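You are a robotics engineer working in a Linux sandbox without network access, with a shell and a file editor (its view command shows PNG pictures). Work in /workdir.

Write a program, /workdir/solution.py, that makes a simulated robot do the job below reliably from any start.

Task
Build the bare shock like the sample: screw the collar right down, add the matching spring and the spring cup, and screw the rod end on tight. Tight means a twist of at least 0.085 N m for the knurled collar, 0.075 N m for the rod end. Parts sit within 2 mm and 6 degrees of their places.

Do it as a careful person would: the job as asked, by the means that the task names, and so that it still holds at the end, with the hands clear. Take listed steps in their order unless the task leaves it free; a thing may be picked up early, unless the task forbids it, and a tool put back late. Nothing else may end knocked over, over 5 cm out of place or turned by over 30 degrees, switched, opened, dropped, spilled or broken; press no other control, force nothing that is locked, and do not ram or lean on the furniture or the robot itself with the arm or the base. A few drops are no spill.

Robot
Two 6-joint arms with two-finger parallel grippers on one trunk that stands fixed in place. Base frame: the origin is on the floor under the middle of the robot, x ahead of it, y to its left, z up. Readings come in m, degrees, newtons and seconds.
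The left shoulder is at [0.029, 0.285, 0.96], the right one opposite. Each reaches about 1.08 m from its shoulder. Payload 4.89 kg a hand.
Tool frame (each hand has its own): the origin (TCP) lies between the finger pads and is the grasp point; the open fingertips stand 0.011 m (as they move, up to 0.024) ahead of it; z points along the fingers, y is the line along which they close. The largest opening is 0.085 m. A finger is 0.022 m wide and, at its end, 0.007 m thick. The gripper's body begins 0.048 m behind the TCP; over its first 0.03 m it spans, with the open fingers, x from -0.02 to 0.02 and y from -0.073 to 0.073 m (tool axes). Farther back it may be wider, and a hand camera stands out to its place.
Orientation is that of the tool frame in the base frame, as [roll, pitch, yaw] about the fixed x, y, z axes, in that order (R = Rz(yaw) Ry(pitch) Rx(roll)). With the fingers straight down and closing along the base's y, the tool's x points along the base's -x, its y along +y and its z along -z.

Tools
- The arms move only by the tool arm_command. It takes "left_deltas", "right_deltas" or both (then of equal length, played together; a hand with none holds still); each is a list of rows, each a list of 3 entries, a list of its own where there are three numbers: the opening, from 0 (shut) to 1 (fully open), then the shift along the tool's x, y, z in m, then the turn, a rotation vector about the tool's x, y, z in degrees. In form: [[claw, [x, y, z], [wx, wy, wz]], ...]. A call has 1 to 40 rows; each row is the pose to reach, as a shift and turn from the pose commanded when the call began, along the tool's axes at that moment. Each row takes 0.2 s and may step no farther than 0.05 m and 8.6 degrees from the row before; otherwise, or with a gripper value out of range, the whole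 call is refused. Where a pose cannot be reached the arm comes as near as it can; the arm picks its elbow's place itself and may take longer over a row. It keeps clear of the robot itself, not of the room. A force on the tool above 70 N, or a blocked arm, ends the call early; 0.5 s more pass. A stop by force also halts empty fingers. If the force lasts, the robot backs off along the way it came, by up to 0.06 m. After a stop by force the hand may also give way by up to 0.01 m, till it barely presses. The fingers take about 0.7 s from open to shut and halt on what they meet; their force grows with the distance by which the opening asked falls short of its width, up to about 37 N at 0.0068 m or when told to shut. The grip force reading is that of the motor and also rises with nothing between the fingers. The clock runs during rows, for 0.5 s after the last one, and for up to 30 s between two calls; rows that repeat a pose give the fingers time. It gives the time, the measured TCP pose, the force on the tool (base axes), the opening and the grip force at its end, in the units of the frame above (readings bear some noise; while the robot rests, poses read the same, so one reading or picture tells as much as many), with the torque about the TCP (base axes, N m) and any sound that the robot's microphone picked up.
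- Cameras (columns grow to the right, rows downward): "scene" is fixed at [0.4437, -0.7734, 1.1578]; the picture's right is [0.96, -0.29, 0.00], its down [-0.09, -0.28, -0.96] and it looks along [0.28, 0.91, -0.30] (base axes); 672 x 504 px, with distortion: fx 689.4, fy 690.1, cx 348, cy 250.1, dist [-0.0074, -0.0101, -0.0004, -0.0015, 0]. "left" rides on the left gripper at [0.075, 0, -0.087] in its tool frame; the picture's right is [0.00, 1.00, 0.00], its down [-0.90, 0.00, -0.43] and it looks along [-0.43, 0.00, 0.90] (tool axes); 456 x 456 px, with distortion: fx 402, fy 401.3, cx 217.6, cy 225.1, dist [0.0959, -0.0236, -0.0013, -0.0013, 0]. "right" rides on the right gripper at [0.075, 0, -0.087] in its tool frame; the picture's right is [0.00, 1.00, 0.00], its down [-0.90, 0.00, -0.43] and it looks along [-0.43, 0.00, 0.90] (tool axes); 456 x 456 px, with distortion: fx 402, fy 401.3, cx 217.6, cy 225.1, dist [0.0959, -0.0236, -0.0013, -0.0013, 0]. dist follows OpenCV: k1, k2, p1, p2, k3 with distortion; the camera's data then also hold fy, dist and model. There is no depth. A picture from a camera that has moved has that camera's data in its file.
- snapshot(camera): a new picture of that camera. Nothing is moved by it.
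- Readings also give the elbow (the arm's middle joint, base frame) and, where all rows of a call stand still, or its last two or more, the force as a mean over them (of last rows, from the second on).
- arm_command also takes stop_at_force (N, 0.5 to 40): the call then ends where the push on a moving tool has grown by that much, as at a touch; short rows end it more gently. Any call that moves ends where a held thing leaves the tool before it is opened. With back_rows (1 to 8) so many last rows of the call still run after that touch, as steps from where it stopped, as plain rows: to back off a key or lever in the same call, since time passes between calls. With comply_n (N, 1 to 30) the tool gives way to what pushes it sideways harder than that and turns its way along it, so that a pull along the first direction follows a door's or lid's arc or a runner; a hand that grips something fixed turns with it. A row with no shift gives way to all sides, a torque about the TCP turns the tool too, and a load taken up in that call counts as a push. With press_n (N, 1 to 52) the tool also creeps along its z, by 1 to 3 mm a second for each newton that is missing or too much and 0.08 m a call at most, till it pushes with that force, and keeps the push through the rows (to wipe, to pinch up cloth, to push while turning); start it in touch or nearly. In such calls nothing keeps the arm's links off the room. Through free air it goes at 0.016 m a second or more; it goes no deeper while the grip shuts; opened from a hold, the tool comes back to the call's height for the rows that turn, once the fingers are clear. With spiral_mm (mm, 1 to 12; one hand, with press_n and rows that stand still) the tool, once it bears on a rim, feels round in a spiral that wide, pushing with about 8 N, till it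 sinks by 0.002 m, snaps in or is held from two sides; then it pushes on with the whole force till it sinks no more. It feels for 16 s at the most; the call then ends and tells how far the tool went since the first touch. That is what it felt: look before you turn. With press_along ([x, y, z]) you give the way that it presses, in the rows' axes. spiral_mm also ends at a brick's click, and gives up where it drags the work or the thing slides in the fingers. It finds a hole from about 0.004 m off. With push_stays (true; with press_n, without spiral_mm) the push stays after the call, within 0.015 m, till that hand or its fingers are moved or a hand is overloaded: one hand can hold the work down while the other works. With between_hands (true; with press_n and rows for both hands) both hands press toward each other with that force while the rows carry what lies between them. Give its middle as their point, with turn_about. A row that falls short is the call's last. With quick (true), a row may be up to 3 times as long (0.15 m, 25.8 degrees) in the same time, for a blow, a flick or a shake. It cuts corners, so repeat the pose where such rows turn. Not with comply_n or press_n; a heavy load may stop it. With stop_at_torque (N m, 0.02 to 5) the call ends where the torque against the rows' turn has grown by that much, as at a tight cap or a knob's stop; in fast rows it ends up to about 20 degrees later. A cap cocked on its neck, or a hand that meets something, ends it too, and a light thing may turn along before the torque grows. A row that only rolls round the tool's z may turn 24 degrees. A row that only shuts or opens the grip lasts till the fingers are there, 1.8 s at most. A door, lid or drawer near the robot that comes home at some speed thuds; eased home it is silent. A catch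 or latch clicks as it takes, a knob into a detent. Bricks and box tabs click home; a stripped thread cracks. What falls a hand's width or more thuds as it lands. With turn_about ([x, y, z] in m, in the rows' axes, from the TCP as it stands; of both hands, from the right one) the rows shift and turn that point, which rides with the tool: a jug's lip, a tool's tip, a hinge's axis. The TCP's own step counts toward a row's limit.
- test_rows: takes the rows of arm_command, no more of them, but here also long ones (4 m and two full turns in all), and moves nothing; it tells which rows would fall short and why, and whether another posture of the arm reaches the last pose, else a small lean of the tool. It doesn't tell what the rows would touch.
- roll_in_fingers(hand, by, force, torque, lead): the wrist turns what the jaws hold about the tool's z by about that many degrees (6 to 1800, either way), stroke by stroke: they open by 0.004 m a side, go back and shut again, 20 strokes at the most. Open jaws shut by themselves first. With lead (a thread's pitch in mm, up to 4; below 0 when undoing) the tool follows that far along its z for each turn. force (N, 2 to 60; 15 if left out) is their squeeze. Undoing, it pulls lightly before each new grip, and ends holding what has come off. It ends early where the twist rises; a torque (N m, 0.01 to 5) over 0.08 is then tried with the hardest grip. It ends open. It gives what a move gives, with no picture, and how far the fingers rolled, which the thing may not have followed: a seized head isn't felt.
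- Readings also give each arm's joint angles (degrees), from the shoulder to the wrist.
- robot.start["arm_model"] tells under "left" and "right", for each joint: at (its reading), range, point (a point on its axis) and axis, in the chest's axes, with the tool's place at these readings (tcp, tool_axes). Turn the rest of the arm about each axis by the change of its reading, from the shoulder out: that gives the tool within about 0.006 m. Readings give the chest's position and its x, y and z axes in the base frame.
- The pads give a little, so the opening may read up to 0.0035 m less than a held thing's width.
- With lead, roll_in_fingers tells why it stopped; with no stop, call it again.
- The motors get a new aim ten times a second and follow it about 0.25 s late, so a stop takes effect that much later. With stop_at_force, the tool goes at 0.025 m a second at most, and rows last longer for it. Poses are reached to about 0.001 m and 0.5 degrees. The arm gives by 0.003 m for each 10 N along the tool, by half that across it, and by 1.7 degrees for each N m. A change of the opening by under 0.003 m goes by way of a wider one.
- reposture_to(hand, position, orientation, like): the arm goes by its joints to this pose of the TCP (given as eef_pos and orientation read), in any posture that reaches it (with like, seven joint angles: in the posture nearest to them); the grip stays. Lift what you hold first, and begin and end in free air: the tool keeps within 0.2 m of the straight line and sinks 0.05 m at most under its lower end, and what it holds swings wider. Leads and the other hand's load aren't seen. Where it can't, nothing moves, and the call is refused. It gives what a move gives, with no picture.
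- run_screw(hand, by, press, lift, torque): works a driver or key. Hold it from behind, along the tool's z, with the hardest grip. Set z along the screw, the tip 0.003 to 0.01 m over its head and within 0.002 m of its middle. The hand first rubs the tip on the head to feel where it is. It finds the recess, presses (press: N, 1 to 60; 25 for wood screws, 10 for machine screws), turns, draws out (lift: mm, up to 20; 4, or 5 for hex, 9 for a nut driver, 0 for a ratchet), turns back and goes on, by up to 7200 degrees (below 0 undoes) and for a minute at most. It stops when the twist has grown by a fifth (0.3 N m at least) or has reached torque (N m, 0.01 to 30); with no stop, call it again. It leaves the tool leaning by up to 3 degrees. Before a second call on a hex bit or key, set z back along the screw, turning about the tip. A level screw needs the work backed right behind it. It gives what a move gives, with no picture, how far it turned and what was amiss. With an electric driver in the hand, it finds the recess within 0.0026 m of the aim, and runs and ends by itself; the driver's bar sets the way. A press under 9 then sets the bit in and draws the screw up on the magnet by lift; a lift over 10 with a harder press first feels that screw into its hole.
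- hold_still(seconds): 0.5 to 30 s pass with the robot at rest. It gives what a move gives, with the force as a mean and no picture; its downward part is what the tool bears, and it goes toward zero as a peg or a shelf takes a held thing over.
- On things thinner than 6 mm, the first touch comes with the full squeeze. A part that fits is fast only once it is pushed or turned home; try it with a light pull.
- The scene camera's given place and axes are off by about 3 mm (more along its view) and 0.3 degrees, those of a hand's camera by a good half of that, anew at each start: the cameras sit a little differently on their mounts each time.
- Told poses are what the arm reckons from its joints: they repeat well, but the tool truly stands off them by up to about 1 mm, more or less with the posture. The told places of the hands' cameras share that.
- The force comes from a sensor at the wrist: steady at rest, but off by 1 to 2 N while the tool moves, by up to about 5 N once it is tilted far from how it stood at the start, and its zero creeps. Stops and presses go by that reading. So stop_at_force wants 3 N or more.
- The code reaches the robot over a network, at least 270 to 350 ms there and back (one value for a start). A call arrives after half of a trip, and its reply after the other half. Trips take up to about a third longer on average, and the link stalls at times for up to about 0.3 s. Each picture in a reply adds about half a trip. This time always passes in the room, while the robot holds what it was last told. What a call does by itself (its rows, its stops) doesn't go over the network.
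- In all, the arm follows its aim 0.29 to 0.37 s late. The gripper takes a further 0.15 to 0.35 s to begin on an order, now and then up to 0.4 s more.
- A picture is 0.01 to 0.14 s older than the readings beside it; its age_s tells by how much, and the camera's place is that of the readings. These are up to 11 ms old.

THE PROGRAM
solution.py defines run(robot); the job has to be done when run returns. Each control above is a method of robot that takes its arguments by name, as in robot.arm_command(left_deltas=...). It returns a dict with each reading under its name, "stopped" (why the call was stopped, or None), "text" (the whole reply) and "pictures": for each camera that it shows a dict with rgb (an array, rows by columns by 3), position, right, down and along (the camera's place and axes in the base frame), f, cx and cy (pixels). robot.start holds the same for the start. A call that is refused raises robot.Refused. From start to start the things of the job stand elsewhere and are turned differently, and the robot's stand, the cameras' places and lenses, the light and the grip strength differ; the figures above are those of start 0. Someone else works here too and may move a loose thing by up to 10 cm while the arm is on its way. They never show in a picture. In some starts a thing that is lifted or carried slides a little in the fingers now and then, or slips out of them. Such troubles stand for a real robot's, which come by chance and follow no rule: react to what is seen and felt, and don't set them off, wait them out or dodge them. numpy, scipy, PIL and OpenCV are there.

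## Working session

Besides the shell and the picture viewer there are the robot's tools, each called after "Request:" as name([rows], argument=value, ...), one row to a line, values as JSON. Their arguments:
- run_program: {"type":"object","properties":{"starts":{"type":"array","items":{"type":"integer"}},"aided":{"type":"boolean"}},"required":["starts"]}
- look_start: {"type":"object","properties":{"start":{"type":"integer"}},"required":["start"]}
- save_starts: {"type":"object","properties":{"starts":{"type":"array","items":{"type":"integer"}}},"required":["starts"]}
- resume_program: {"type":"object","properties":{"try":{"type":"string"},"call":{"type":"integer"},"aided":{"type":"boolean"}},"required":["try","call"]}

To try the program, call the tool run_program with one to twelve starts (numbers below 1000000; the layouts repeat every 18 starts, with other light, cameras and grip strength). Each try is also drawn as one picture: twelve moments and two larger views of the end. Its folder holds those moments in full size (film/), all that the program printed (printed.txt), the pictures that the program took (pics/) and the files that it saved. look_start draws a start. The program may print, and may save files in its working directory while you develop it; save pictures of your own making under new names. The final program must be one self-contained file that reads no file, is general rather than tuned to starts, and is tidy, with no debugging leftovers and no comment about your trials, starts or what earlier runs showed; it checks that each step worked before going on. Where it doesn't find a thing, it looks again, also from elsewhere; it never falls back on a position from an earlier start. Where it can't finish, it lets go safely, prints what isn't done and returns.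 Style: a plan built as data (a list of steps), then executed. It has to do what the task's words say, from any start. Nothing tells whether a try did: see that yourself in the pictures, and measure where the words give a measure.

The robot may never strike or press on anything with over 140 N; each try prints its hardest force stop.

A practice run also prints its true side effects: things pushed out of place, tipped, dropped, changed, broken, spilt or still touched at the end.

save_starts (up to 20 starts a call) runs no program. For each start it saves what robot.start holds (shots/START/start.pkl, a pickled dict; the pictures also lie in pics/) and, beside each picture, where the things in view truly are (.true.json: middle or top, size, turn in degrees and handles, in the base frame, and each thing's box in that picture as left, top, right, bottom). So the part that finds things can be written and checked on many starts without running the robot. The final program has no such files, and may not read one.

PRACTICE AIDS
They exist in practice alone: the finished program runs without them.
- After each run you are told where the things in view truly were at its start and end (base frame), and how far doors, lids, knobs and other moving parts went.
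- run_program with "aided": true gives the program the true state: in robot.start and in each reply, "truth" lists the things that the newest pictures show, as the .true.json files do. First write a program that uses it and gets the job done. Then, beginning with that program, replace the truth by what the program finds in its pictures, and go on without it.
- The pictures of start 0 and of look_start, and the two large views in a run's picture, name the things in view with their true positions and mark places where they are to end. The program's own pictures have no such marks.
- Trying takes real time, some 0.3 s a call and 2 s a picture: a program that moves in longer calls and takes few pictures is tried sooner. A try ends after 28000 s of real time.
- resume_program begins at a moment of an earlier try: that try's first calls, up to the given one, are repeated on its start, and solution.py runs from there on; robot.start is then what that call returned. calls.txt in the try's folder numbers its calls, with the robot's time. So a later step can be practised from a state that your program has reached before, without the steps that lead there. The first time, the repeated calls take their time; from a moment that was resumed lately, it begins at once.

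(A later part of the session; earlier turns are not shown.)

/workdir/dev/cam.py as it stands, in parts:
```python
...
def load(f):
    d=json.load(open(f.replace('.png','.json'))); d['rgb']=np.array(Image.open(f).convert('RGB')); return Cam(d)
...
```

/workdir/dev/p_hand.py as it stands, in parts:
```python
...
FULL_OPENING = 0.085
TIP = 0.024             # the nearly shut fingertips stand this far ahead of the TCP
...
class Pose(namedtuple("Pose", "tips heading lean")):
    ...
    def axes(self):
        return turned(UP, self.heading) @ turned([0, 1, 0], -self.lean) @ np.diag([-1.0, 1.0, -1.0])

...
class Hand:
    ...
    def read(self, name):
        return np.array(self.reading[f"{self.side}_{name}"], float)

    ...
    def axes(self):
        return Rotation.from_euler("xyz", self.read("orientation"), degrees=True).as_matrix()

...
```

View /tmp/z.png

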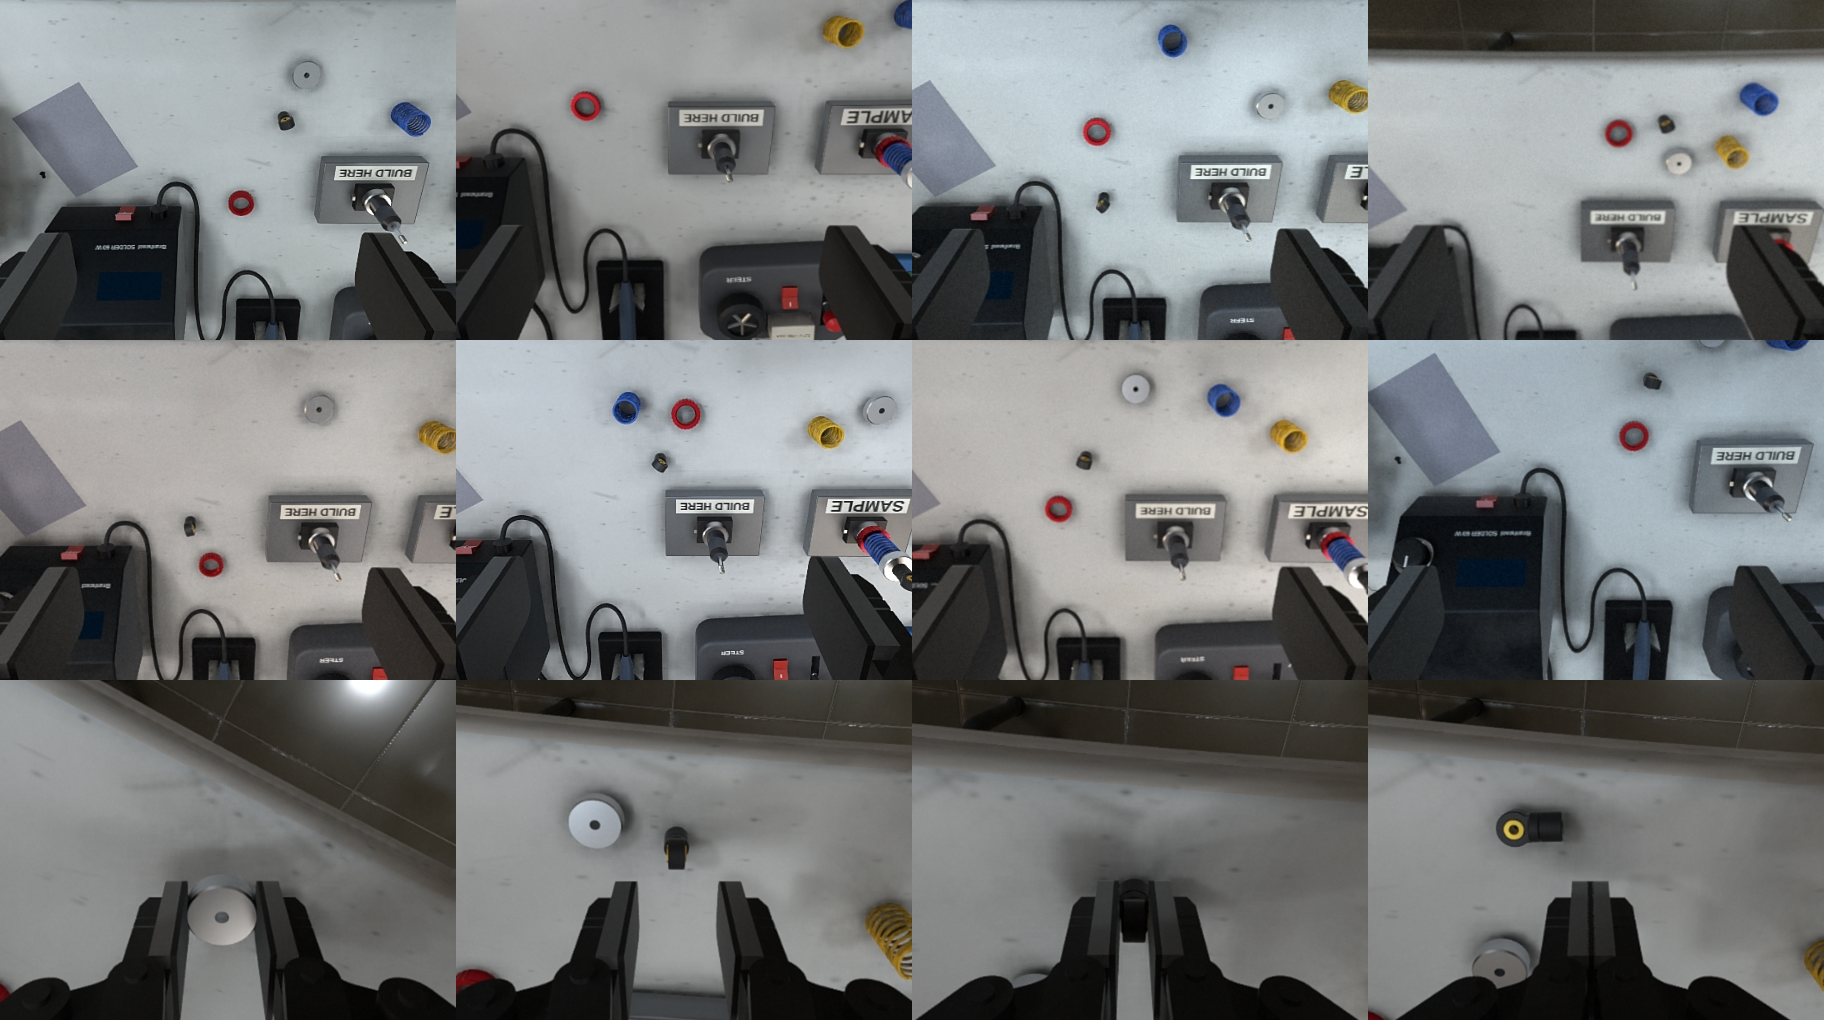

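```bash
cd /workdir; ls; ls dev runs; cat dev/p_head.py dev/p_hand.py
```

```text
dev
pics
runs
shots
solution.py
start0
dev:
cam.py
d1.py
e1.py
e2.py
e3.py
e4.py
e5.py
e6.py
e7.py
kin.py
lib0.py
mont.py
p_hand.py
p_head.py

runs:
002_start17
003_start0
004_start0
005_start6
006_start0
007_start0
008_start0
009_start20
009_start21
009_start23
009_start24
009_start27
009_start29
009_start31
009_start33
"""Build the bare shock like the sample: collar, matching spring, spring cup, rod end."""
from collections import namedtuple
from dataclasses import dataclass

import cv2
import numpy as np
from scipy import ndimage
from scipy.optimize import least_squares
from scipy.spatial.transform import Rotation

UP = np.array([0.0, 0.0, 1.0])


class Trouble(Exception):
    """A step did not work out."""


def unit(vector):
    vector = np.asarray(vector, float)
    return vector / np.linalg.norm(vector, axis=-1, keepdims=True)


def turned(axis, degrees):
    return Rotation.from_rotvec(unit(axis) * np.radians(degrees)).as_matrix()


def level(degrees):
    """The horizontal unit vector with this bearing."""
    return np.array([np.cos(np.radians(degrees)), np.sin(np.radians(degrees)), 0.0])


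def wrap(degrees, period=360.0):
    return (degrees + period / 2) % period - period / 2


def at_height(point, z):
    return np.array([point[0], point[1], z])


# ---------------------------------------------------------------- the hands

FULL_OPENING = 0.085
TIP = 0.024             # the nearly shut fingertips stand this far ahead of the TCP
PAD = 0.011             # half the width of a finger
LENS = np.array([0.075, 0.0, -0.087])       # a hand camera's place in its tool frame
WRIST_RANGE = 160.0     # the roll that is used to either side of the wrist's middle


class Pose(namedtuple("Pose", "tips heading lean")):
    """The point between the fingertips, the bearing that the camera faces, and the fingers' lean that way."""

    @property
    def axes(self):
        return turned(UP, self.heading) @ turned([0, 1, 0], -self.lean) @ np.diag([-1.0, 1.0, -1.0])

    @property
    def tcp(self):
        return self.tips - TIP * self.axes[:, 2]

    def shifted(self, by):
        return self._replace(tips=self.tips + by)

    def at(self, z):
        return self._replace(tips=at_height(self.tips, z))


def between(start, end, step=0.03, turn=8.0):
    """Poses in even steps from one pose to another, the last included."""
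    swing, tilt = end.heading - start.heading, end.lean - start.lean
    count = max(1, int(np.ceil(max(np.linalg.norm(end.tips - start.tips) / step, np.hypot(swing, tilt) / turn))))
    return [Pose(start.tips + (end.tips - start.tips) * s, start.heading + swing * s, start.lean + tilt * s)
            for s in np.arange(1, count + 1) / count]


class Hand:
    """One arm with its gripper and camera, moved by absolute poses."""

    def __init__(self, robot, side):
        self.robot, self.side, self.reading = robot, side, robot.start
        model = robot.start["arm_model"][side]
        points, across = np.array(model["point"]), np.array(model["axis"][1])
        self.base = points[0] + robot.start["chest position"]
        self.offset = (points[5] - points[0]) @ across
        self.span = sum(np.linalg.norm(np.cross(points[b] - points[a], across)) for a, b in ((1, 3), (3, 4)))
        tool = np.array(model["tool_axes"][2])
        self.tool_length = (model["tcp"] - points[5]) @ tool
        self.wrist_link = np.linalg.norm(np.cross(points[6] - points[5], tool))
        self.opening = min(self.width, FULL_OPENING)
        self.lens_error = np.zeros(6)
        self.pose = Pose(np.zeros(3), 0.0, 0.0)
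        self.take_measured()
        self.home = self.pose

    def read(self, name):
        return np.array(self.reading[f"{self.side}_{name}"], float)

    @property
    def width(self):
        return float(self.read("grip_width"))

    @property
    def axes(self):
        return Rotation.from_euler("xyz", self.read("orientation"), degrees=True).as_matrix()

    @property
    def tips(self):
        return self.read("eef_pos") + TIP * self.axes[:, 2]

    @property
    def twist(self):
        """The torque that resists a clockwise turn; taken about the tool's z, it is free of the force's drift."""
        return -float(self.read("ft_torque") @ self.axes[:, 2] / -self.axes[2, 2])

    def azimuth(self, pose):
        """The bearing of the plane in which the arm bends."""
        wrist = pose.tcp - self.tool_length * pose.axes[:, 2] - self.base
        return np.degrees(np.arctan2(wrist[1], wrist[0]) - np.arcsin(self.offset / np.hypot(*wrist[:2])))

    def slack(self, pose):
        """How far the arm is from being stretched out in this pose."""
        tool, azimuth = pose.axes[:, 2], self.azimuth(pose)
        if abs(pose.heading - azimuth) > WRIST_RANGE + 5:
            return -1.0
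        forearm_end = (pose.tcp - self.tool_length * tool
                       - self.wrist_link * unit(np.cross(tool, level(azimuth + 90))))
        return self.span - np.sqrt(np.sum((forearm_end - self.base) ** 2) - self.offset ** 2)

    def outward(self, point):
        """The heading that points straight away from the arm's base."""
        return float(np.degrees(np.arctan2(point[1] - self.base[1], point[0] - self.base[0])))

    def take_measured(self):
        axes = self.axes
        heading = self.pose.heading + wrap(np.degrees(np.arctan2(-axes[0, 1], axes[1, 1])) - self.pose.heading)
        self.pose = Pose(self.tips, heading, float(np.degrees(np.arctan2(-axes[2, 0], -axes[2, 2]))))
        self.aim = (self.read("eef_pos"), axes)

    def play(self, rows, free=False, **options):
        """Run rows of (opening, pose); returns why they were stopped, if they were."""
        for first in range(0, len(rows), 40):
            place, axes = self.aim
            batch = rows[first:first + 40]
            deltas = [[float(np.clip(opening / FULL_OPENING, 0, 1)), (axes.T @ (pose.tcp - place)).tolist(),
                       np.degrees(Rotation.from_matrix(axes.T @ pose.axes).as_rotvec()).tolist()]
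                      for opening, pose in batch]
            self.reading = self.robot.arm_command(**{f"{self.side}_deltas": deltas}, **options)
            self.opening, self.pose = batch[-1]
            self.aim = (self.pose.tcp, self.pose.axes)
            if self.reading["stopped"] or "press_n" in options:
                self.take_measured()
                return self.reading["stopped"]
        if free:
            self.correct_aim()
        return None

    def correct_aim(self):
        """In free air the measured pose tells what is being commanded, which a stop leaves uncertain."""
        place, axes = self.aim
        shift = self.read("eef_pos") - place
        turn = Rotation.from_matrix(self.axes @ axes.T).as_rotvec()
        if np.linalg.norm(shift) < 0.008:
            gain = 1.0 if np.linalg.norm(shift) > 0.0012 or np.linalg.norm(turn) > 0.01 else 0.5
            self.aim = (place + gain * shift, Rotation.from_rotvec(gain * turn).as_matrix() @ axes)

    def move(self, *poses, opening=None, step=0.03, free=True, **options):
        opening = self.opening if opening is None else opening
        path, last = [], self.pose
        for pose in poses:
            rolls_only = np.linalg.norm(pose.tips - last.tips) < 1e-6 and max(abs(pose.lean), abs(last.lean)) < 1e-6
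            path += between(last, pose, step, 22.0 if rolls_only else 7.5) + [pose]
            last = pose
        return self.play([(opening, pose) for pose in path], free, **options)

    def grip(self, opening):
        self.play([(opening, self.pose)])

    def look(self):
        picture = self.robot.snapshot(camera=self.side)["pictures"][self.side]
        return View(picture, self.lens_error, (self.read("eef_pos"), self.axes, self.width))
```

```bash
cd /workdir; cat dev/cam.py dev/mont.py; cat solution.py | sed -n '/^def run/,$p'; nproc; python3 -c "import cv2, scipy, numpy; print(cv2.__version__, scipy.__version__, numpy.__version__)"
```

```text
import numpy as np, json, cv2
from PIL import Image
class Cam:
    def __init__(s,d):
        s.p=np.array(d['position'],float); M=np.array([d['right'],d['down'],d['along']],float)
        u,_,v=np.linalg.svd(M); s.M=u@v
        s.f=d['f'];s.fy=d.get('fy',s.f);s.cx=d['cx'];s.cy=d['cy'];s.dist=np.array(d.get('dist',[0]*5),float); s.rgb=d['rgb']
    def proj(s,P):
        Q=(np.asarray(P,float)-s.p)@s.M.T; x=Q[...,0]/Q[...,2];y=Q[...,1]/Q[...,2];r=x*x+y*y
        k1,k2,p1,p2,k3=s.dist;g=1+r*(k1+r*(k2+r*k3))
        return np.stack([s.f*(x*g+2*p1*x*y+p2*(r+2*x*x))+s.cx,s.fy*(y*g+p1*(r+2*y*y)+2*p2*x*y)+s.cy],-1)
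    def ray(s,uv):
        K=np.array([[s.f,0,s.cx],[0,s.fy,s.cy],[0,0,1]])
        n=cv2.undistortPoints(np.array(uv,float).reshape(-1,1,2),K,s.dist).reshape(-1,2)
        d=np.c_[n,np.ones(len(n))]@s.M; d/=np.linalg.norm(d,axis=1)[:,None]
        return d[0] if np.ndim(uv)==1 else d
    def at(s,uv,z):
        d=s.ray(uv); return s.p+d*((z-s.p[2])/d[...,2:3] if d.ndim>1 else (z-s.p[2])/d[2])
def load(f):
    d=json.load(open(f.replace('.png','.json'))); d['rgb']=np.array(Image.open(f).convert('RGB')); return Cam(d)
def tri(cs,uvs):
    A=np.zeros((3,3));b=np.zeros(3)
    for c,uv in zip(cs,uvs):
        d=c.ray(uv);Pm=np.eye(3)-np.outer(d,d);A+=Pm;b+=Pm@c.p
    return np.linalg.solve(A,b)
def side(c,xy,z0=.735,z1=.855,w=.02,k=8000,grid=True):
    n=np.array(xy)-c.p[:2];n/=np.linalg.norm(n);t=np.array([n[1],-n[0]])
    a,z=np.meshgrid(np.arange(-w,w,1/k),np.arange(z1,z0,-1/k))
    P=np.stack([xy[0]+a*t[0],xy[1]+a*t[1],z],-1);uv=c.proj(P).astype(np.float32)
    im=cv2.remap(c.rgb,uv[...,0],uv[...,1],cv2.INTER_CUBIC)
    im=(255*(im/255.)**.7).astype(np.uint8)
    if grid:
        for zz in np.arange(np.ceil(z0*200)/200,z1,.005):
            y=int(round((z1-zz)*k));cv2.line(im,(0,y),(40,y),(255,255,0),1);cv2.putText(im,'%d'%round(zz*1000),(0,y-2),0,.4,(255,255,0))
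        for aa in np.arange(-.015,.016,.005): x=int(round((aa+w)*k));cv2.line(im,(x,0),(x,12),(255,255,0),1)
    return im
import sys,glob
from PIL import Image,ImageDraw
def mont(files,out,cols=3,scale=1.5,crop=None):
    ims=[Image.open(f).convert('RGB') for f in files]
    if crop: ims=[i.crop(crop) for i in ims]
    ims=[i.resize((int(i.width*scale),int(i.height*scale)),Image.LANCZOS) for i in ims]
    w=max(i.width for i in ims);h=max(i.height for i in ims)
    W=Image.new('RGB',(w*min(cols,len(ims)),h*((len(ims)+cols-1)//cols)))
    for k,(i,f) in enumerate(zip(ims,files)):
        ImageDraw.Draw(i).text((3,3),f.replace('runs/','').replace('pics/','')[-32:],fill=(255,255,0))
        W.paste(i,((k%cols)*w,(k//cols)*h))
    W.save(out)
if __name__=='__main__':
    a=sys.argv[1:]; crop=None
    if a[2].count(',')==3: crop=tuple(map(int,a.pop(2).split(',')))
    mont(a[2:],'/tmp/z.png',int(a[0]),float(a[1]),crop)
def run(robot):
    H={s:Hand(robot,s) for s in('left','right')}; T={}
    def upd(h):
        for t in h.reading.get('truth',[]): T[t['name']]=t
    snap=robot.snapshot
    def look(h,tag):
        TAG[0]=tag; r=snap(camera=h.side)
        for t in r['truth']: T[t['name']]=t
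        LOG.append(dict(r['pictures'][h.side],hand=(h.read('eef_pos'),h.axes,h.width),tag=tag,side=h.side,truth={t['name']:t for t in r['truth']}))
    def need(h,p,hd):
        return next(l for l in range(0,45) if h.slack(Pose(np.array(p),hd,l))>.008)
    h=H['left']; h.move(Pose(np.array([.77,.12,.97]),0,0),opening=.085); look(h,'over'); h.move(Pose(np.array([.55,.3,1.]),0,0))
    h=H['right']; h.move(Pose(np.array([.77,-.07,.97]),0,0),opening=.085); look(h,'over')
    S=np.array(T['shock stand']['centre']); S[2]=.84
    def use(p):
        nonlocal h
        g=max(H.values(),key=lambda k:k.slack(Pose(np.array(p),0,0))+(.06 if k is h and k.slack(Pose(np.array(p),0,0))>0 else 0))
        if g is not h: h.move(h.pose.at(.93)._replace(lean=10),Pose(np.array([.55,.3*(1 if h.side=='left' else -1),1.]),0,0)); h=g; h.move(Pose(np.array([.75,p[1],.93]),0,0))
    use(S); o=h.outward(S)
    for d in(-45,45,0):
        l=need(h,S,o+d); P=Pose(S,o+d,l); h.move(P.at(.865),P,opening=.06); look(h,'stand'); h.move(P.at(.865))
    for n,z,w,g in(('knurled collar',.742,.033,.018),('blue coil spring',.752,.03,.016),('spring cup',.744,.032,.015),('rod end',.749,.026,0)):
        C=np.array(T[n]['centre']);C[2]=.865;use(C);o=h.outward(C)
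        if n=='rod end': o+=wrap(T[n]['yaw']-o,90)
        P=Pose(C,o,need(h,C,o)); h.move(h.pose.at(.865),P,P.at(.795),opening=w); look(h,'near '+n)
        if np.linalg.norm(np.array(T[n]['centre'])[:2]-C[:2])>.002: print('MOVED',n,C,T[n]['centre']); continue
        if n in('spring cup','rod end') and P.lean==0:
            if h.move(P.at(z),step=.01,stop_at_force=6): print('hit'); continue
            h.grip(g); look(h,'grip '+n); h.move(P.at(z+.02)); look(h,'held '+n); h.move(P.at(z),step=.005); h.grip(w)
    h.move(h.pose.at(.87)); pickle.dump(LOG,open('log.pkl','wb'))
2
4.12.0 1.16.1 2.3.5
```

```bash
cd /workdir; cat > dev/dump.py <<'E'
import pickle,sys,numpy as np
from PIL import Image
for s in (20,21,23,24,27,29,31,33):
    L=pickle.load(open(f'runs/009_start{s}/log.pkl','rb'))
    print(s,[ (i,p['tag'][:9],p['side'][0]) for i,p in enumerate(L)])
L=pickle.load(open(f'runs/009_start20/log.pkl','rb'))
print({k:(v if k not in('rgb','truth') else None) for k,v in L[2].items()})
for k,v in L[0]['truth'].items(): print(k,v)
E
python3 dev/dump.py; ls runs/009_start20 runs/009_start20/pics; python3 dev/mont.py 4 1.0 runs/009_start20/pics/*_left.png runs/009_start20/pics/*_right.png
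```

```text
20 [(0, 'over', 'l'), (1, 'over', 'r'), (2, 'stand', 'l'), (3, 'stand', 'l'), (4, 'stand', 'l'), (5, 'near knur', 'r'), (6, 'near blue', 'l'), (7, 'near spri', 'l'), (8, 'grip spri', 'l'), (9, 'held spri', 'l'), (10, 'near rod ', 'l'), (11, 'grip rod ', 'l'), (12, 'held rod ', 'l')]
21 [(0, 'over', 'l'), (1, 'over', 'r'), (2, 'stand', 'r'), (3, 'stand', 'r'), (4, 'stand', 'r'), (5, 'near knur', 'r'), (6, 'near blue', 'l'), (7, 'near spri', 'r'), (8, 'grip spri', 'r'), (9, 'held spri', 'r'), (10, 'near rod ', 'r'), (11, 'grip rod ', 'r'), (12, 'held rod ', 'r')]
23 [(0, 'over', 'l'), (1, 'over', 'r'), (2, 'stand', 'l'), (3, 'stand', 'l'), (4, 'stand', 'l'), (5, 'near knur', 'r'), (6, 'near blue', 'r'), (7, 'near spri', 'r'), (8, 'grip spri', 'r'), (9, 'held spri', 'r'), (10, 'near rod ', 'r'), (11, 'grip rod ', 'r'), (12, 'held rod ', 'r')]
24 [(0, 'over', 'l'), (1, 'over', 'r'), (2, 'stand', 'r'), (3, 'stand', 'r'), (4, 'stand', 'r'), (5, 'near knur', 'r'), (6, 'near blue', 'l'), (7, 'near spri', 'l'), (8, 'grip spri', 'l'), (9, 'held spri', 'l'), (10, 'near rod ', 'l'), (11, 'grip rod ', 'l'), (12, 'held rod ', 'l')]
27 [(0, 'over', 'l'), (1, 'over', 'r'), (2, 'stand', 'l'), (3, 'stand', 'l'), (4, 'stand', 'l'), (5, 'near knur', 'r'), (6, 'near blue', 'l'), (7, 'near spri', 'l'), (8, 'grip spri', 'l'), (9, 'held spri', 'l'), (10, 'near rod ', 'r'), (11, 'grip rod ', 'r'), (12, 'held rod ', 'r')]
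29 [(0, 'over', 'l'), (1, 'over', 'r'), (2, 'stand', 'r'), (3, 'stand', 'r'), (4, 'stand', 'r'), (5, 'near knur', 'r'), (6, 'near blue', 'r'), (7, 'near spri', 'l'), (8, 'grip spri', 'l'), (9, 'held spri', 'l'), (10, 'near rod ', 'r'), (11, 'grip rod ', 'r'), (12, 'held rod ', 'r')]
31 [(0, 'over', 'l'), (1, 'over', 'r'), (2, 'stand', 'r'), (3, 'stand', 'r'), (4, 'stand', 'r'), (5, 'near knur', 'r'), (6, 'near blue', 'r'), (7, 'near spri', 'r'), (8, 'grip spri', 'r'), (9, 'held spri', 'r'), (10, 'near rod ', 'r'), (11, 'grip rod ', 'r'), (12, 'held rod ', 'r')]
33 [(0, 'over', 'l'), (1, 'over', 'r'), (2, 'stand', 'l'), (3, 'stand', 'l'), (4, 'stand', 'l'), (5, 'near knur', 'l'), (6, 'near blue', 'l'), (7, 'near spri', 'l'), (8, 'grip spri', 'l'), (9, 'held spri', 'l'), (10, 'near rod ', 'l'), (11, 'grip rod ', 'l'), (12, 'held rod ', 'l')]
{'position': array([0.848 , 0.1402, 0.9514]), 'right': array([ 0.9276,  0.3737, -0.0025]), 'down': array([ 0.3385, -0.8374,  0.4292]), 'along': array([ 0.1583, -0.399 , -0.9032]), 'f': 402.0, 'cx': 217.6, 'cy': 225.1, 'fy': 401.3, 'dist': array([ 0.0959, -0.0236, -0.0013, -0.0013,  0.    ]), 'model': 'radial', 'age_s': 0.044, 'rgb': None, 'hand': (array([0.8758, 0.0701, 0.8637]), array([[-3.72987214e-01,  9.27833705e-01, -2.27036410e-03],
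       [ 9.27834841e-01,  3.72990041e-01,  9.68390309e-04],
       [ 1.74532837e-03, -1.74532571e-03, -9.99996954e-01]]), 0.0605), 'tag': 'stand', 'side': 'left', 'truth': None}
blue coil spring {'name': 'blue coil spring', 'centre': [0.804, 0.09, 0.756], 'size': [0.02, 0.02, 0.032], 'yaw': 35.0, 'tilt': 0, 'foot_top_z': [0.74, 0.772]}
spring cup {'name': 'spring cup', 'centre': [0.769, 0.003, 0.745], 'size': [0.023, 0.023, 0.011], 'yaw': -84.0, 'tilt': 0, 'foot_top_z': [0.74, 0.751]}
knurled collar {'name': 'knurled collar', 'centre': [0.894, -0.047, 0.744], 'size': [0.025, 0.025, 0.008], 'yaw': 153.0, 'tilt': 0, 'foot_top_z': [0.74, 0.748]}
rod end {'name': 'rod end', 'centre': [0.807, -0.011, 0.752], 'size': [0.013, 0.011, 0.024], 'yaw': 110.0, 'tilt': 0, 'foot_top_z': [0.74, 0.763]}
yellow coil spring {'name': 'yellow coil spring', 'centre': [0.787, 0.158, 0.756], 'size': [0.02, 0.02, 0.032], 'yaw': -20.0, 'tilt': 0, 'foot_top_z': [0.74, 0.772]}
shock stand {'name': 'shock stand', 'centre': [0.876, 0.07, 0.785], 'size': [0.09, 0.064, 0.09], 'yaw': -90.0, 'tilt': 0, 'foot_top_z': [0.74, 0.83]}
sample shock {'name': 'sample shock', 'centre': [0.876, 0.205, 0.794], 'size': [0.09, 0.064, 0.107], 'yaw': -90.0, 'tilt': 0, 'foot_top_z': [0.74, 0.847]}
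transmitter power switch {'name': 'transmitter power switch', 'centre': [1.028, 0.142, 0.78], 'moves': 'turns', 'axis': [-0.07, 1.0, 0.0], 'pivot': [1.029, 0.142, 0.778], 'now': -12.0, 'shut_open': [-12.0, 12.0]}
throttle lever {'name': 'throttle lever', 'centre': [1.04, 0.179, 0.796], 'moves': 'slides', 'axis': [1.0, 0.07, 0.0], 'now': -0.0, 'shut_open': [-0.022, 0.022]}
steering wheel {'name': 'steering wheel', 'centre': [1.046, 0.095, 0.789], 'handles': [[1.046, 0.095, 0.79]], 'moves': 'turns', 'axis': [0.0, 0.0, 1.0], 'pivot': [1.046, 0.095, 0.785], 'now': -0.0, 'shut_open': [-35.0, 35.0]}
transmitter battery {'name': 'transmitter battery', 'centre': [1.063, 0.145, 0.786], 'size': [0.041, 0.023, 0.016], 'yaw': -86.0, 'tilt': 0, 'foot_top_z': [0.778, 0.794]}
radio transmitter {'name': 'radio transmitter', 'centre': [1.057, 0.136, 0.788], 'size': [0.159, 0.128, 0.097], 'yaw': -86.0, 'tilt': 0, 'foot_top_z': [0.74, 0.837]}
soldering station switch {'name': 'soldering station switch', 'centre': [0.894, -0.154, 0.762], 'moves': 'turns', 'axis': [0.0, 1.0, 0.0], 'pivot': [0.896, -0.154, 0.763], 'now': -12.0, 'shut_open': [-12.0, 12.0]}
iron cord {'name': 'iron cord', 'centre': [0.984, -0.075, 0.748], 'corners': [[1.088, -0.08, 0.742], [1.006, -0.015, 0.783], [0.87, -0.105, 0.748], [0.874, -0.123, 0.759]], 'top_z': 0.783}
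left front truck wheel {'name': 'left front truck wheel', 'centre': [0.754, -0.356, 0.793], 'moves': 'turns', 'axis': [-1.0, 0.0, 0.0], 'pivot': [0.754, -0.356, 0.793], 'now': 0.0, 'shut_open': [0.0, 360.0]}
left tow shackle {'name': 'left tow shackle', 'centre': [0.822, -0.26, 0.827], 'moves': 'turns', 'axis': [1.0, 0.0, 0.0], 'pivot': [0.822, -0.26, 0.836], 'now': 0.0, 'shut_open': [0.0, 100.0]}
runs/009_start20:
calls.txt
film
film.png
log.pkl
pics
printed.txt
solution.py

runs/009_start20/pics:
000_left.json
000_left.png
000_right.json
000_right.png
000_scene.json
000_scene.png
002_left.json
002_left.png
006_right.json
006_right.png
012_left.json
012_left.png
015_left.json
015_left.png
019_left.json
019_left.png
026_right.json
026_right.png
032_left.json
032_left.png
034_left.json
034_left.png
038_left.json
038_left.png
040_left.json
040_left.png
046_left.json
046_left.png
050_left.json
050_left.png
052_left.json
052_left.png
```

View /tmp/z.png

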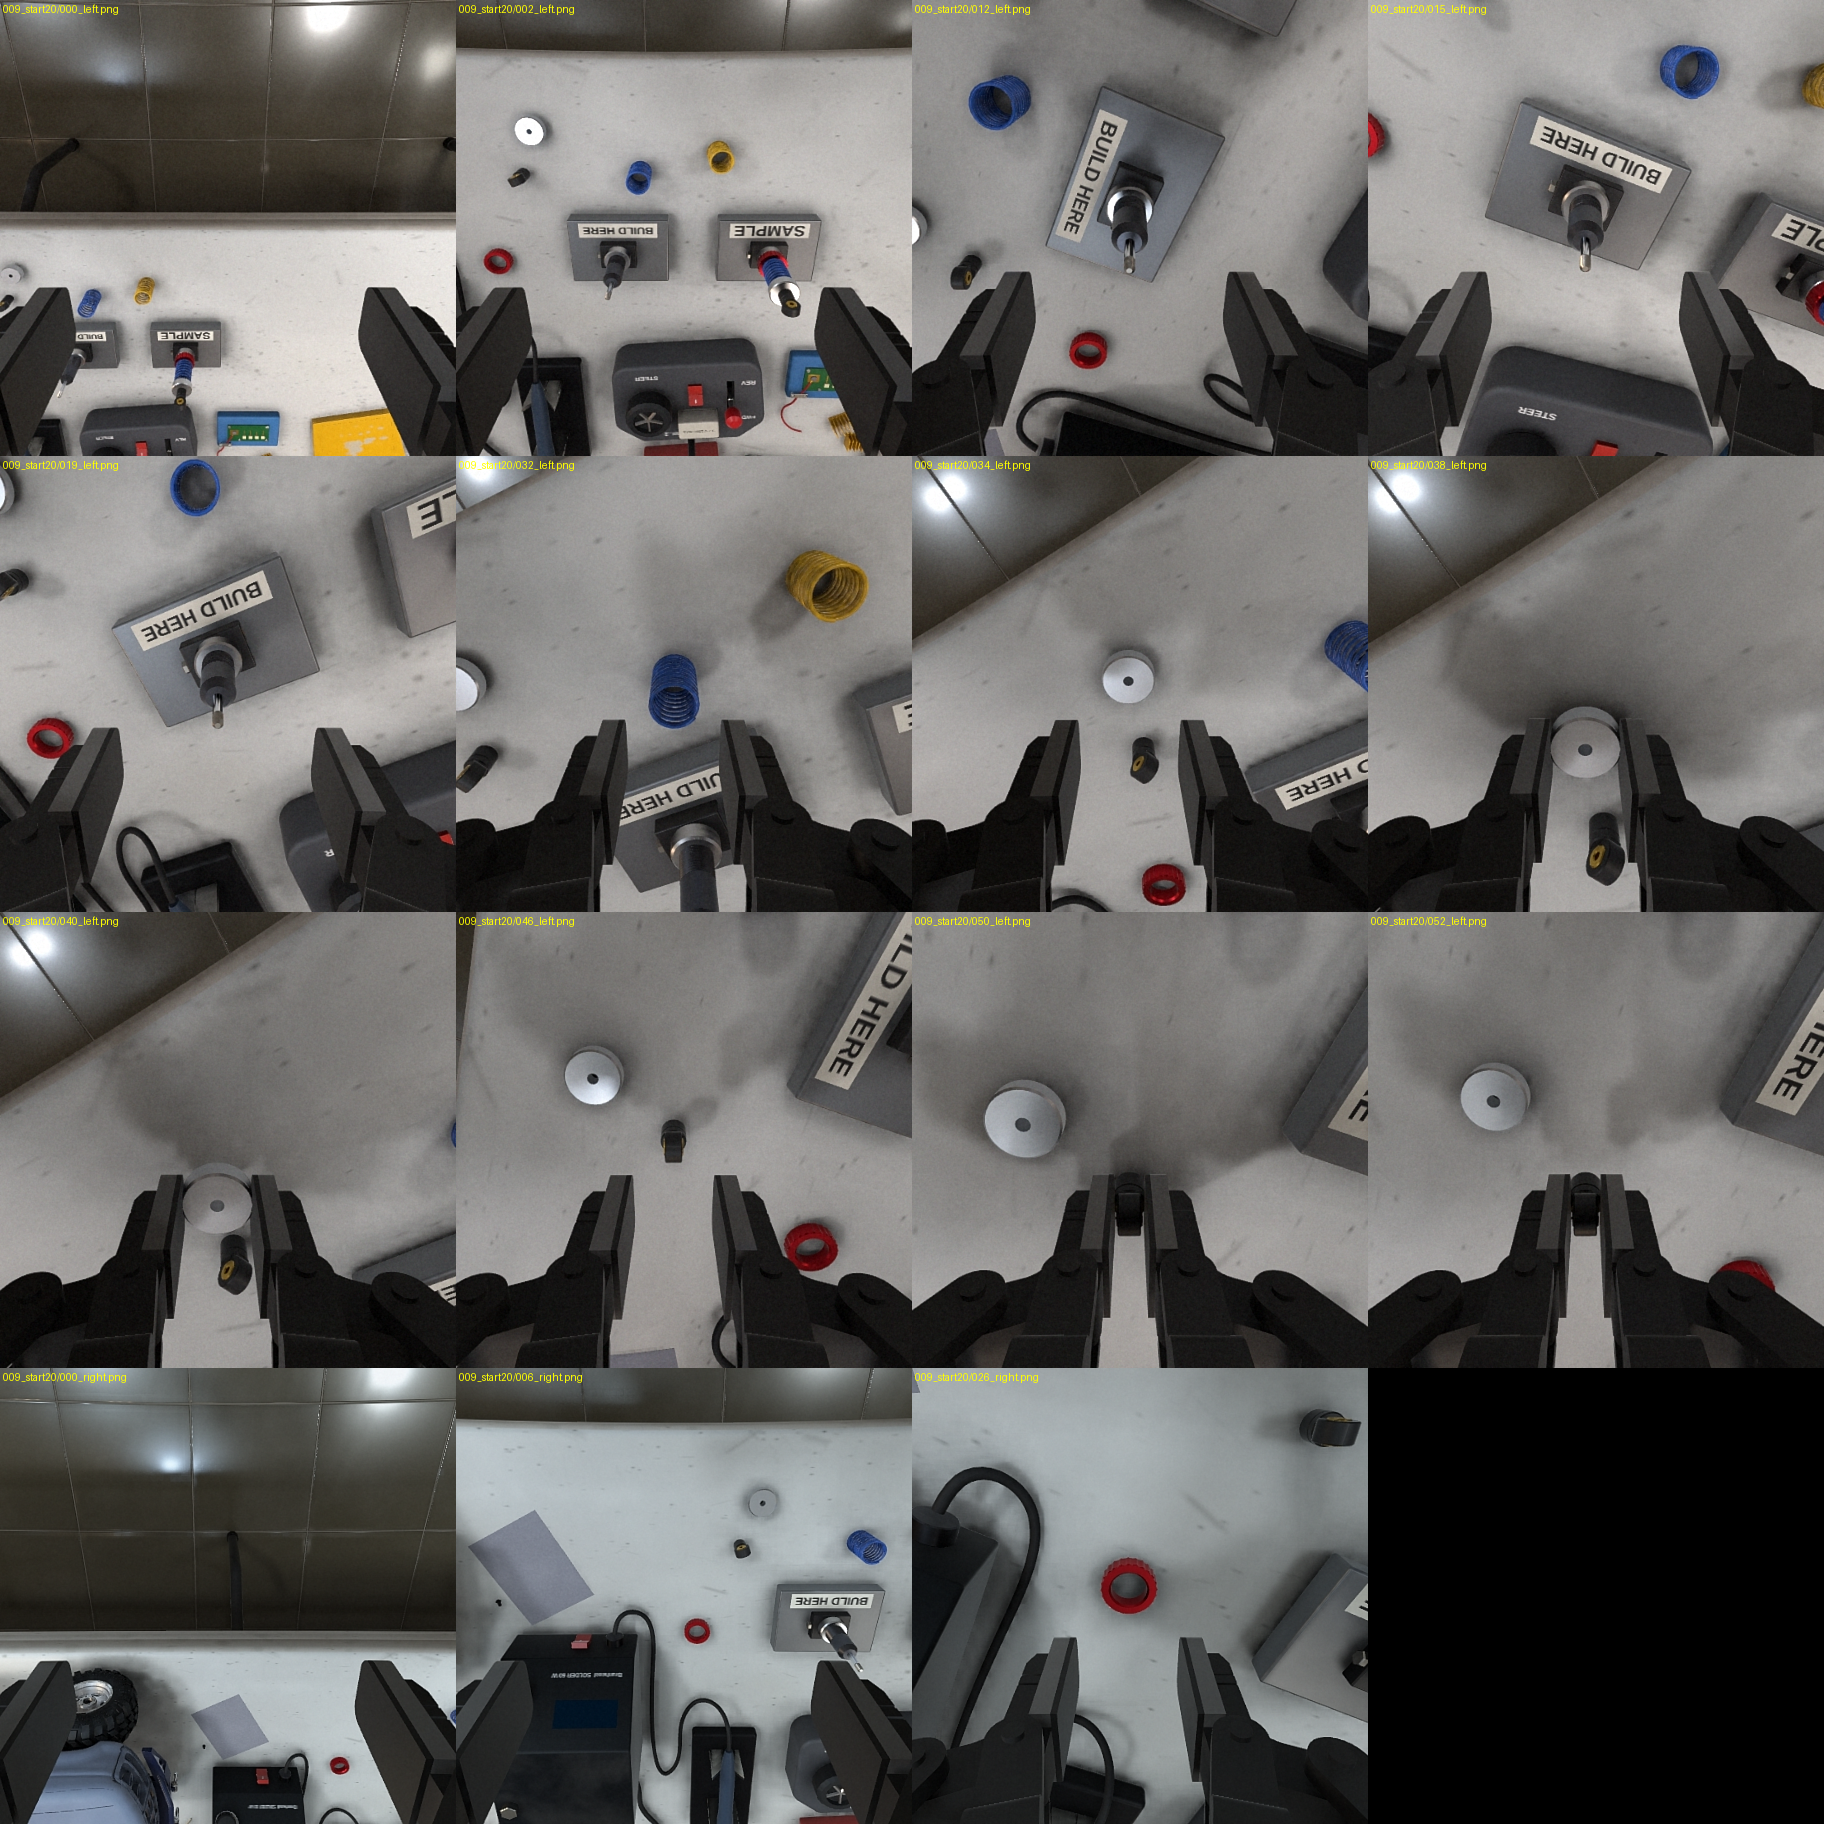

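```bash
cd /workdir; cat > dev/p_view.py <<'E'

# ---------------------------------------------------------------- pictures

class View:
    """A hand camera's picture, balanced so that the table is white, with the camera's place."""

    def __init__(self, picture, lens_error, hand):
        self.tcp, self.tool, self.width = hand
        left, _, right = np.linalg.svd([picture["right"], picture["down"], picture["along"]])
        self.told = np.array(picture["position"], float), left @ right
        self.focal = np.array([picture["f"], picture.get("fy", picture["f"])])
        self.middle = np.array([picture["cx"], picture["cy"]])
        self.distortion = np.array(picture.get("dist", np.zeros(5)), float)
        self.correct(lens_error)
        rgb = np.asarray(picture["rgb"], np.float32)
        grey = rgb.mean(axis=2)
        low, high = np.percentile(grey, [70, 92])
        self.colour = rgb / np.median(rgb[(grey >= low) & (grey <= high)], axis=0)
        self.tone = cv2.GaussianBlur(np.log(self.colour.mean(axis=2) + 0.15), (0, 0), 0.7)
        self.clear = ~self.gripper()

    def correct(self, lens_error):
        """Take in how the camera sits on its mount: a shift and a turn in the tool's axes."""
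        self.eye = self.told[0] + self.tool @ lens_error[:3]
        self.axes = self.told[1] @ Rotation.from_rotvec(self.tool @ lens_error[3:]).as_matrix().T

    def project(self, points):
        local = (points - self.eye) @ self.axes.T
        flat = np.clip(local[..., :2] / np.maximum(local[..., 2:], 1e-3), -1.2, 1.2)
        k1, k2, p1, p2, k3 = self.distortion
        r = np.sum(flat ** 2, axis=-1, keepdims=True)
        skew = np.array([p2, p1])
        bent = flat * (1 + r * (k1 + r * (k2 + r * k3)) + 2 * flat @ skew[:, None]) + r * skew
        return bent * self.focal + self.middle

    def on_plane(self, pixel, z):
        flat = (np.asarray(pixel, float) - self.middle) / self.focal
        straight = cv2.undistortPoints(flat.reshape(1, 1, 2), np.eye(3), self.distortion).ravel()
        ray = np.append(straight, 1.0) @ self.axes
        return self.eye + ray * (z - self.eye[2]) / ray[2]

    def filled(self, points):
        """The mask of the convex body round these points."""
        mask = np.zeros(self.tone.shape, np.uint8)
        cv2.fillConvexPoly(mask, cv2.convexHull(np.round(self.project(points)).astype(np.int32)), 1)
        return mask > 0

    def gripper(self):
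        half, tip = self.width / 2, np.interp(self.width, [0.035, 0.06, FULL_OPENING], [TIP, 0.021, 0.011])
        finger = [(0.013, half - 0.001, tip + 0.002), (0.013, half + 0.010, tip + 0.002),
                  (0.016, half - 0.001, tip - 0.07), (0.016, half + 0.026, tip - 0.035)]
        link = [(0.02, half + 0.01, tip - 0.03), (0.022, 0.075, -0.02), (0.022, 0.075, -0.05), (0.022, half, -0.05)]
        mask = np.zeros(self.tone.shape, bool)
        for corners in (finger, link):
            for side in (-1, 1):
                body = np.array([(x * face, y * side, z) for x, y, z in corners for face in (-1, 1)])
                mask |= self.filled(self.tcp + body @ self.tool.T)
        return mask

    @staticmethod
    def sample(image, pixels, outside=0.0):
        grid = np.atleast_3d(pixels.reshape(len(pixels), -1, 2)).astype(np.float32)
        values = cv2.remap(image.astype(np.float32), grid[..., 0], grid[..., 1], cv2.INTER_LINEAR,
                           borderMode=cv2.BORDER_CONSTANT, borderValue=outside)
        return values.reshape(pixels.shape[:-1] + image.shape[2:])

    def shows(self, points):
        return self.sample(self.clear, self.project(points)) > 0.99

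E
cat > dev/vt.py <<'E'
import pickle,sys,os,numpy as np,cv2
from PIL import Image
D='/workdir/dev/'
def loadsrc(*names):
    g={}
    exec(compile(''.join(open(D+n).read() for n in names),'cat','exec'),g); return g
def logs(pattern='/workdir/runs/009_start*/log.pkl'):
    import glob
    return {f.split('/')[-2]:pickle.load(open(f,'rb')) for f in sorted(glob.glob(pattern))}
def sheet(ims,cols,out='/tmp/z.png'):
    h=max(i.shape[0] for i in ims);w=max(i.shape[1] for i in ims)
    W=np.zeros((h*((len(ims)+cols-1)//cols),w*cols,3),np.uint8)
    for k,i in enumerate(ims): W[k//cols*h:k//cols*h+i.shape[0],k%cols*w:k%cols*w+i.shape[1]]=i
    Image.fromarray(W).save(out)
def show(v): return (np.clip(v.colour*.8,0,1)**.8*255).astype(np.uint8)
E
cat > /tmp/t.py <<'E'
import sys; sys.path.insert(0,'/workdir/dev')
from vt import *
g=loadsrc('p_head.py','p_hand.py','p_view.py'); globals().update(g)
L=logs(); ims=[]
for s,i in (('009_start20',0),('009_start20',2),('009_start20',6),('009_start20',9),('009_start20',12),('009_start27',1)):
    p=L[s][i]; v=View(p,np.zeros(6),p['hand']); im=show(v)
    c,_=cv2.findContours(v.clear.astype(np.uint8),cv2.RETR_LIST,cv2.CHAIN_APPROX_NONE); cv2.drawContours(im,c,-1,(0,255,0),1); ims.append(im)
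sheet(ims,3)
E
python3 /tmp/t.py
```

```text
(no output)
```

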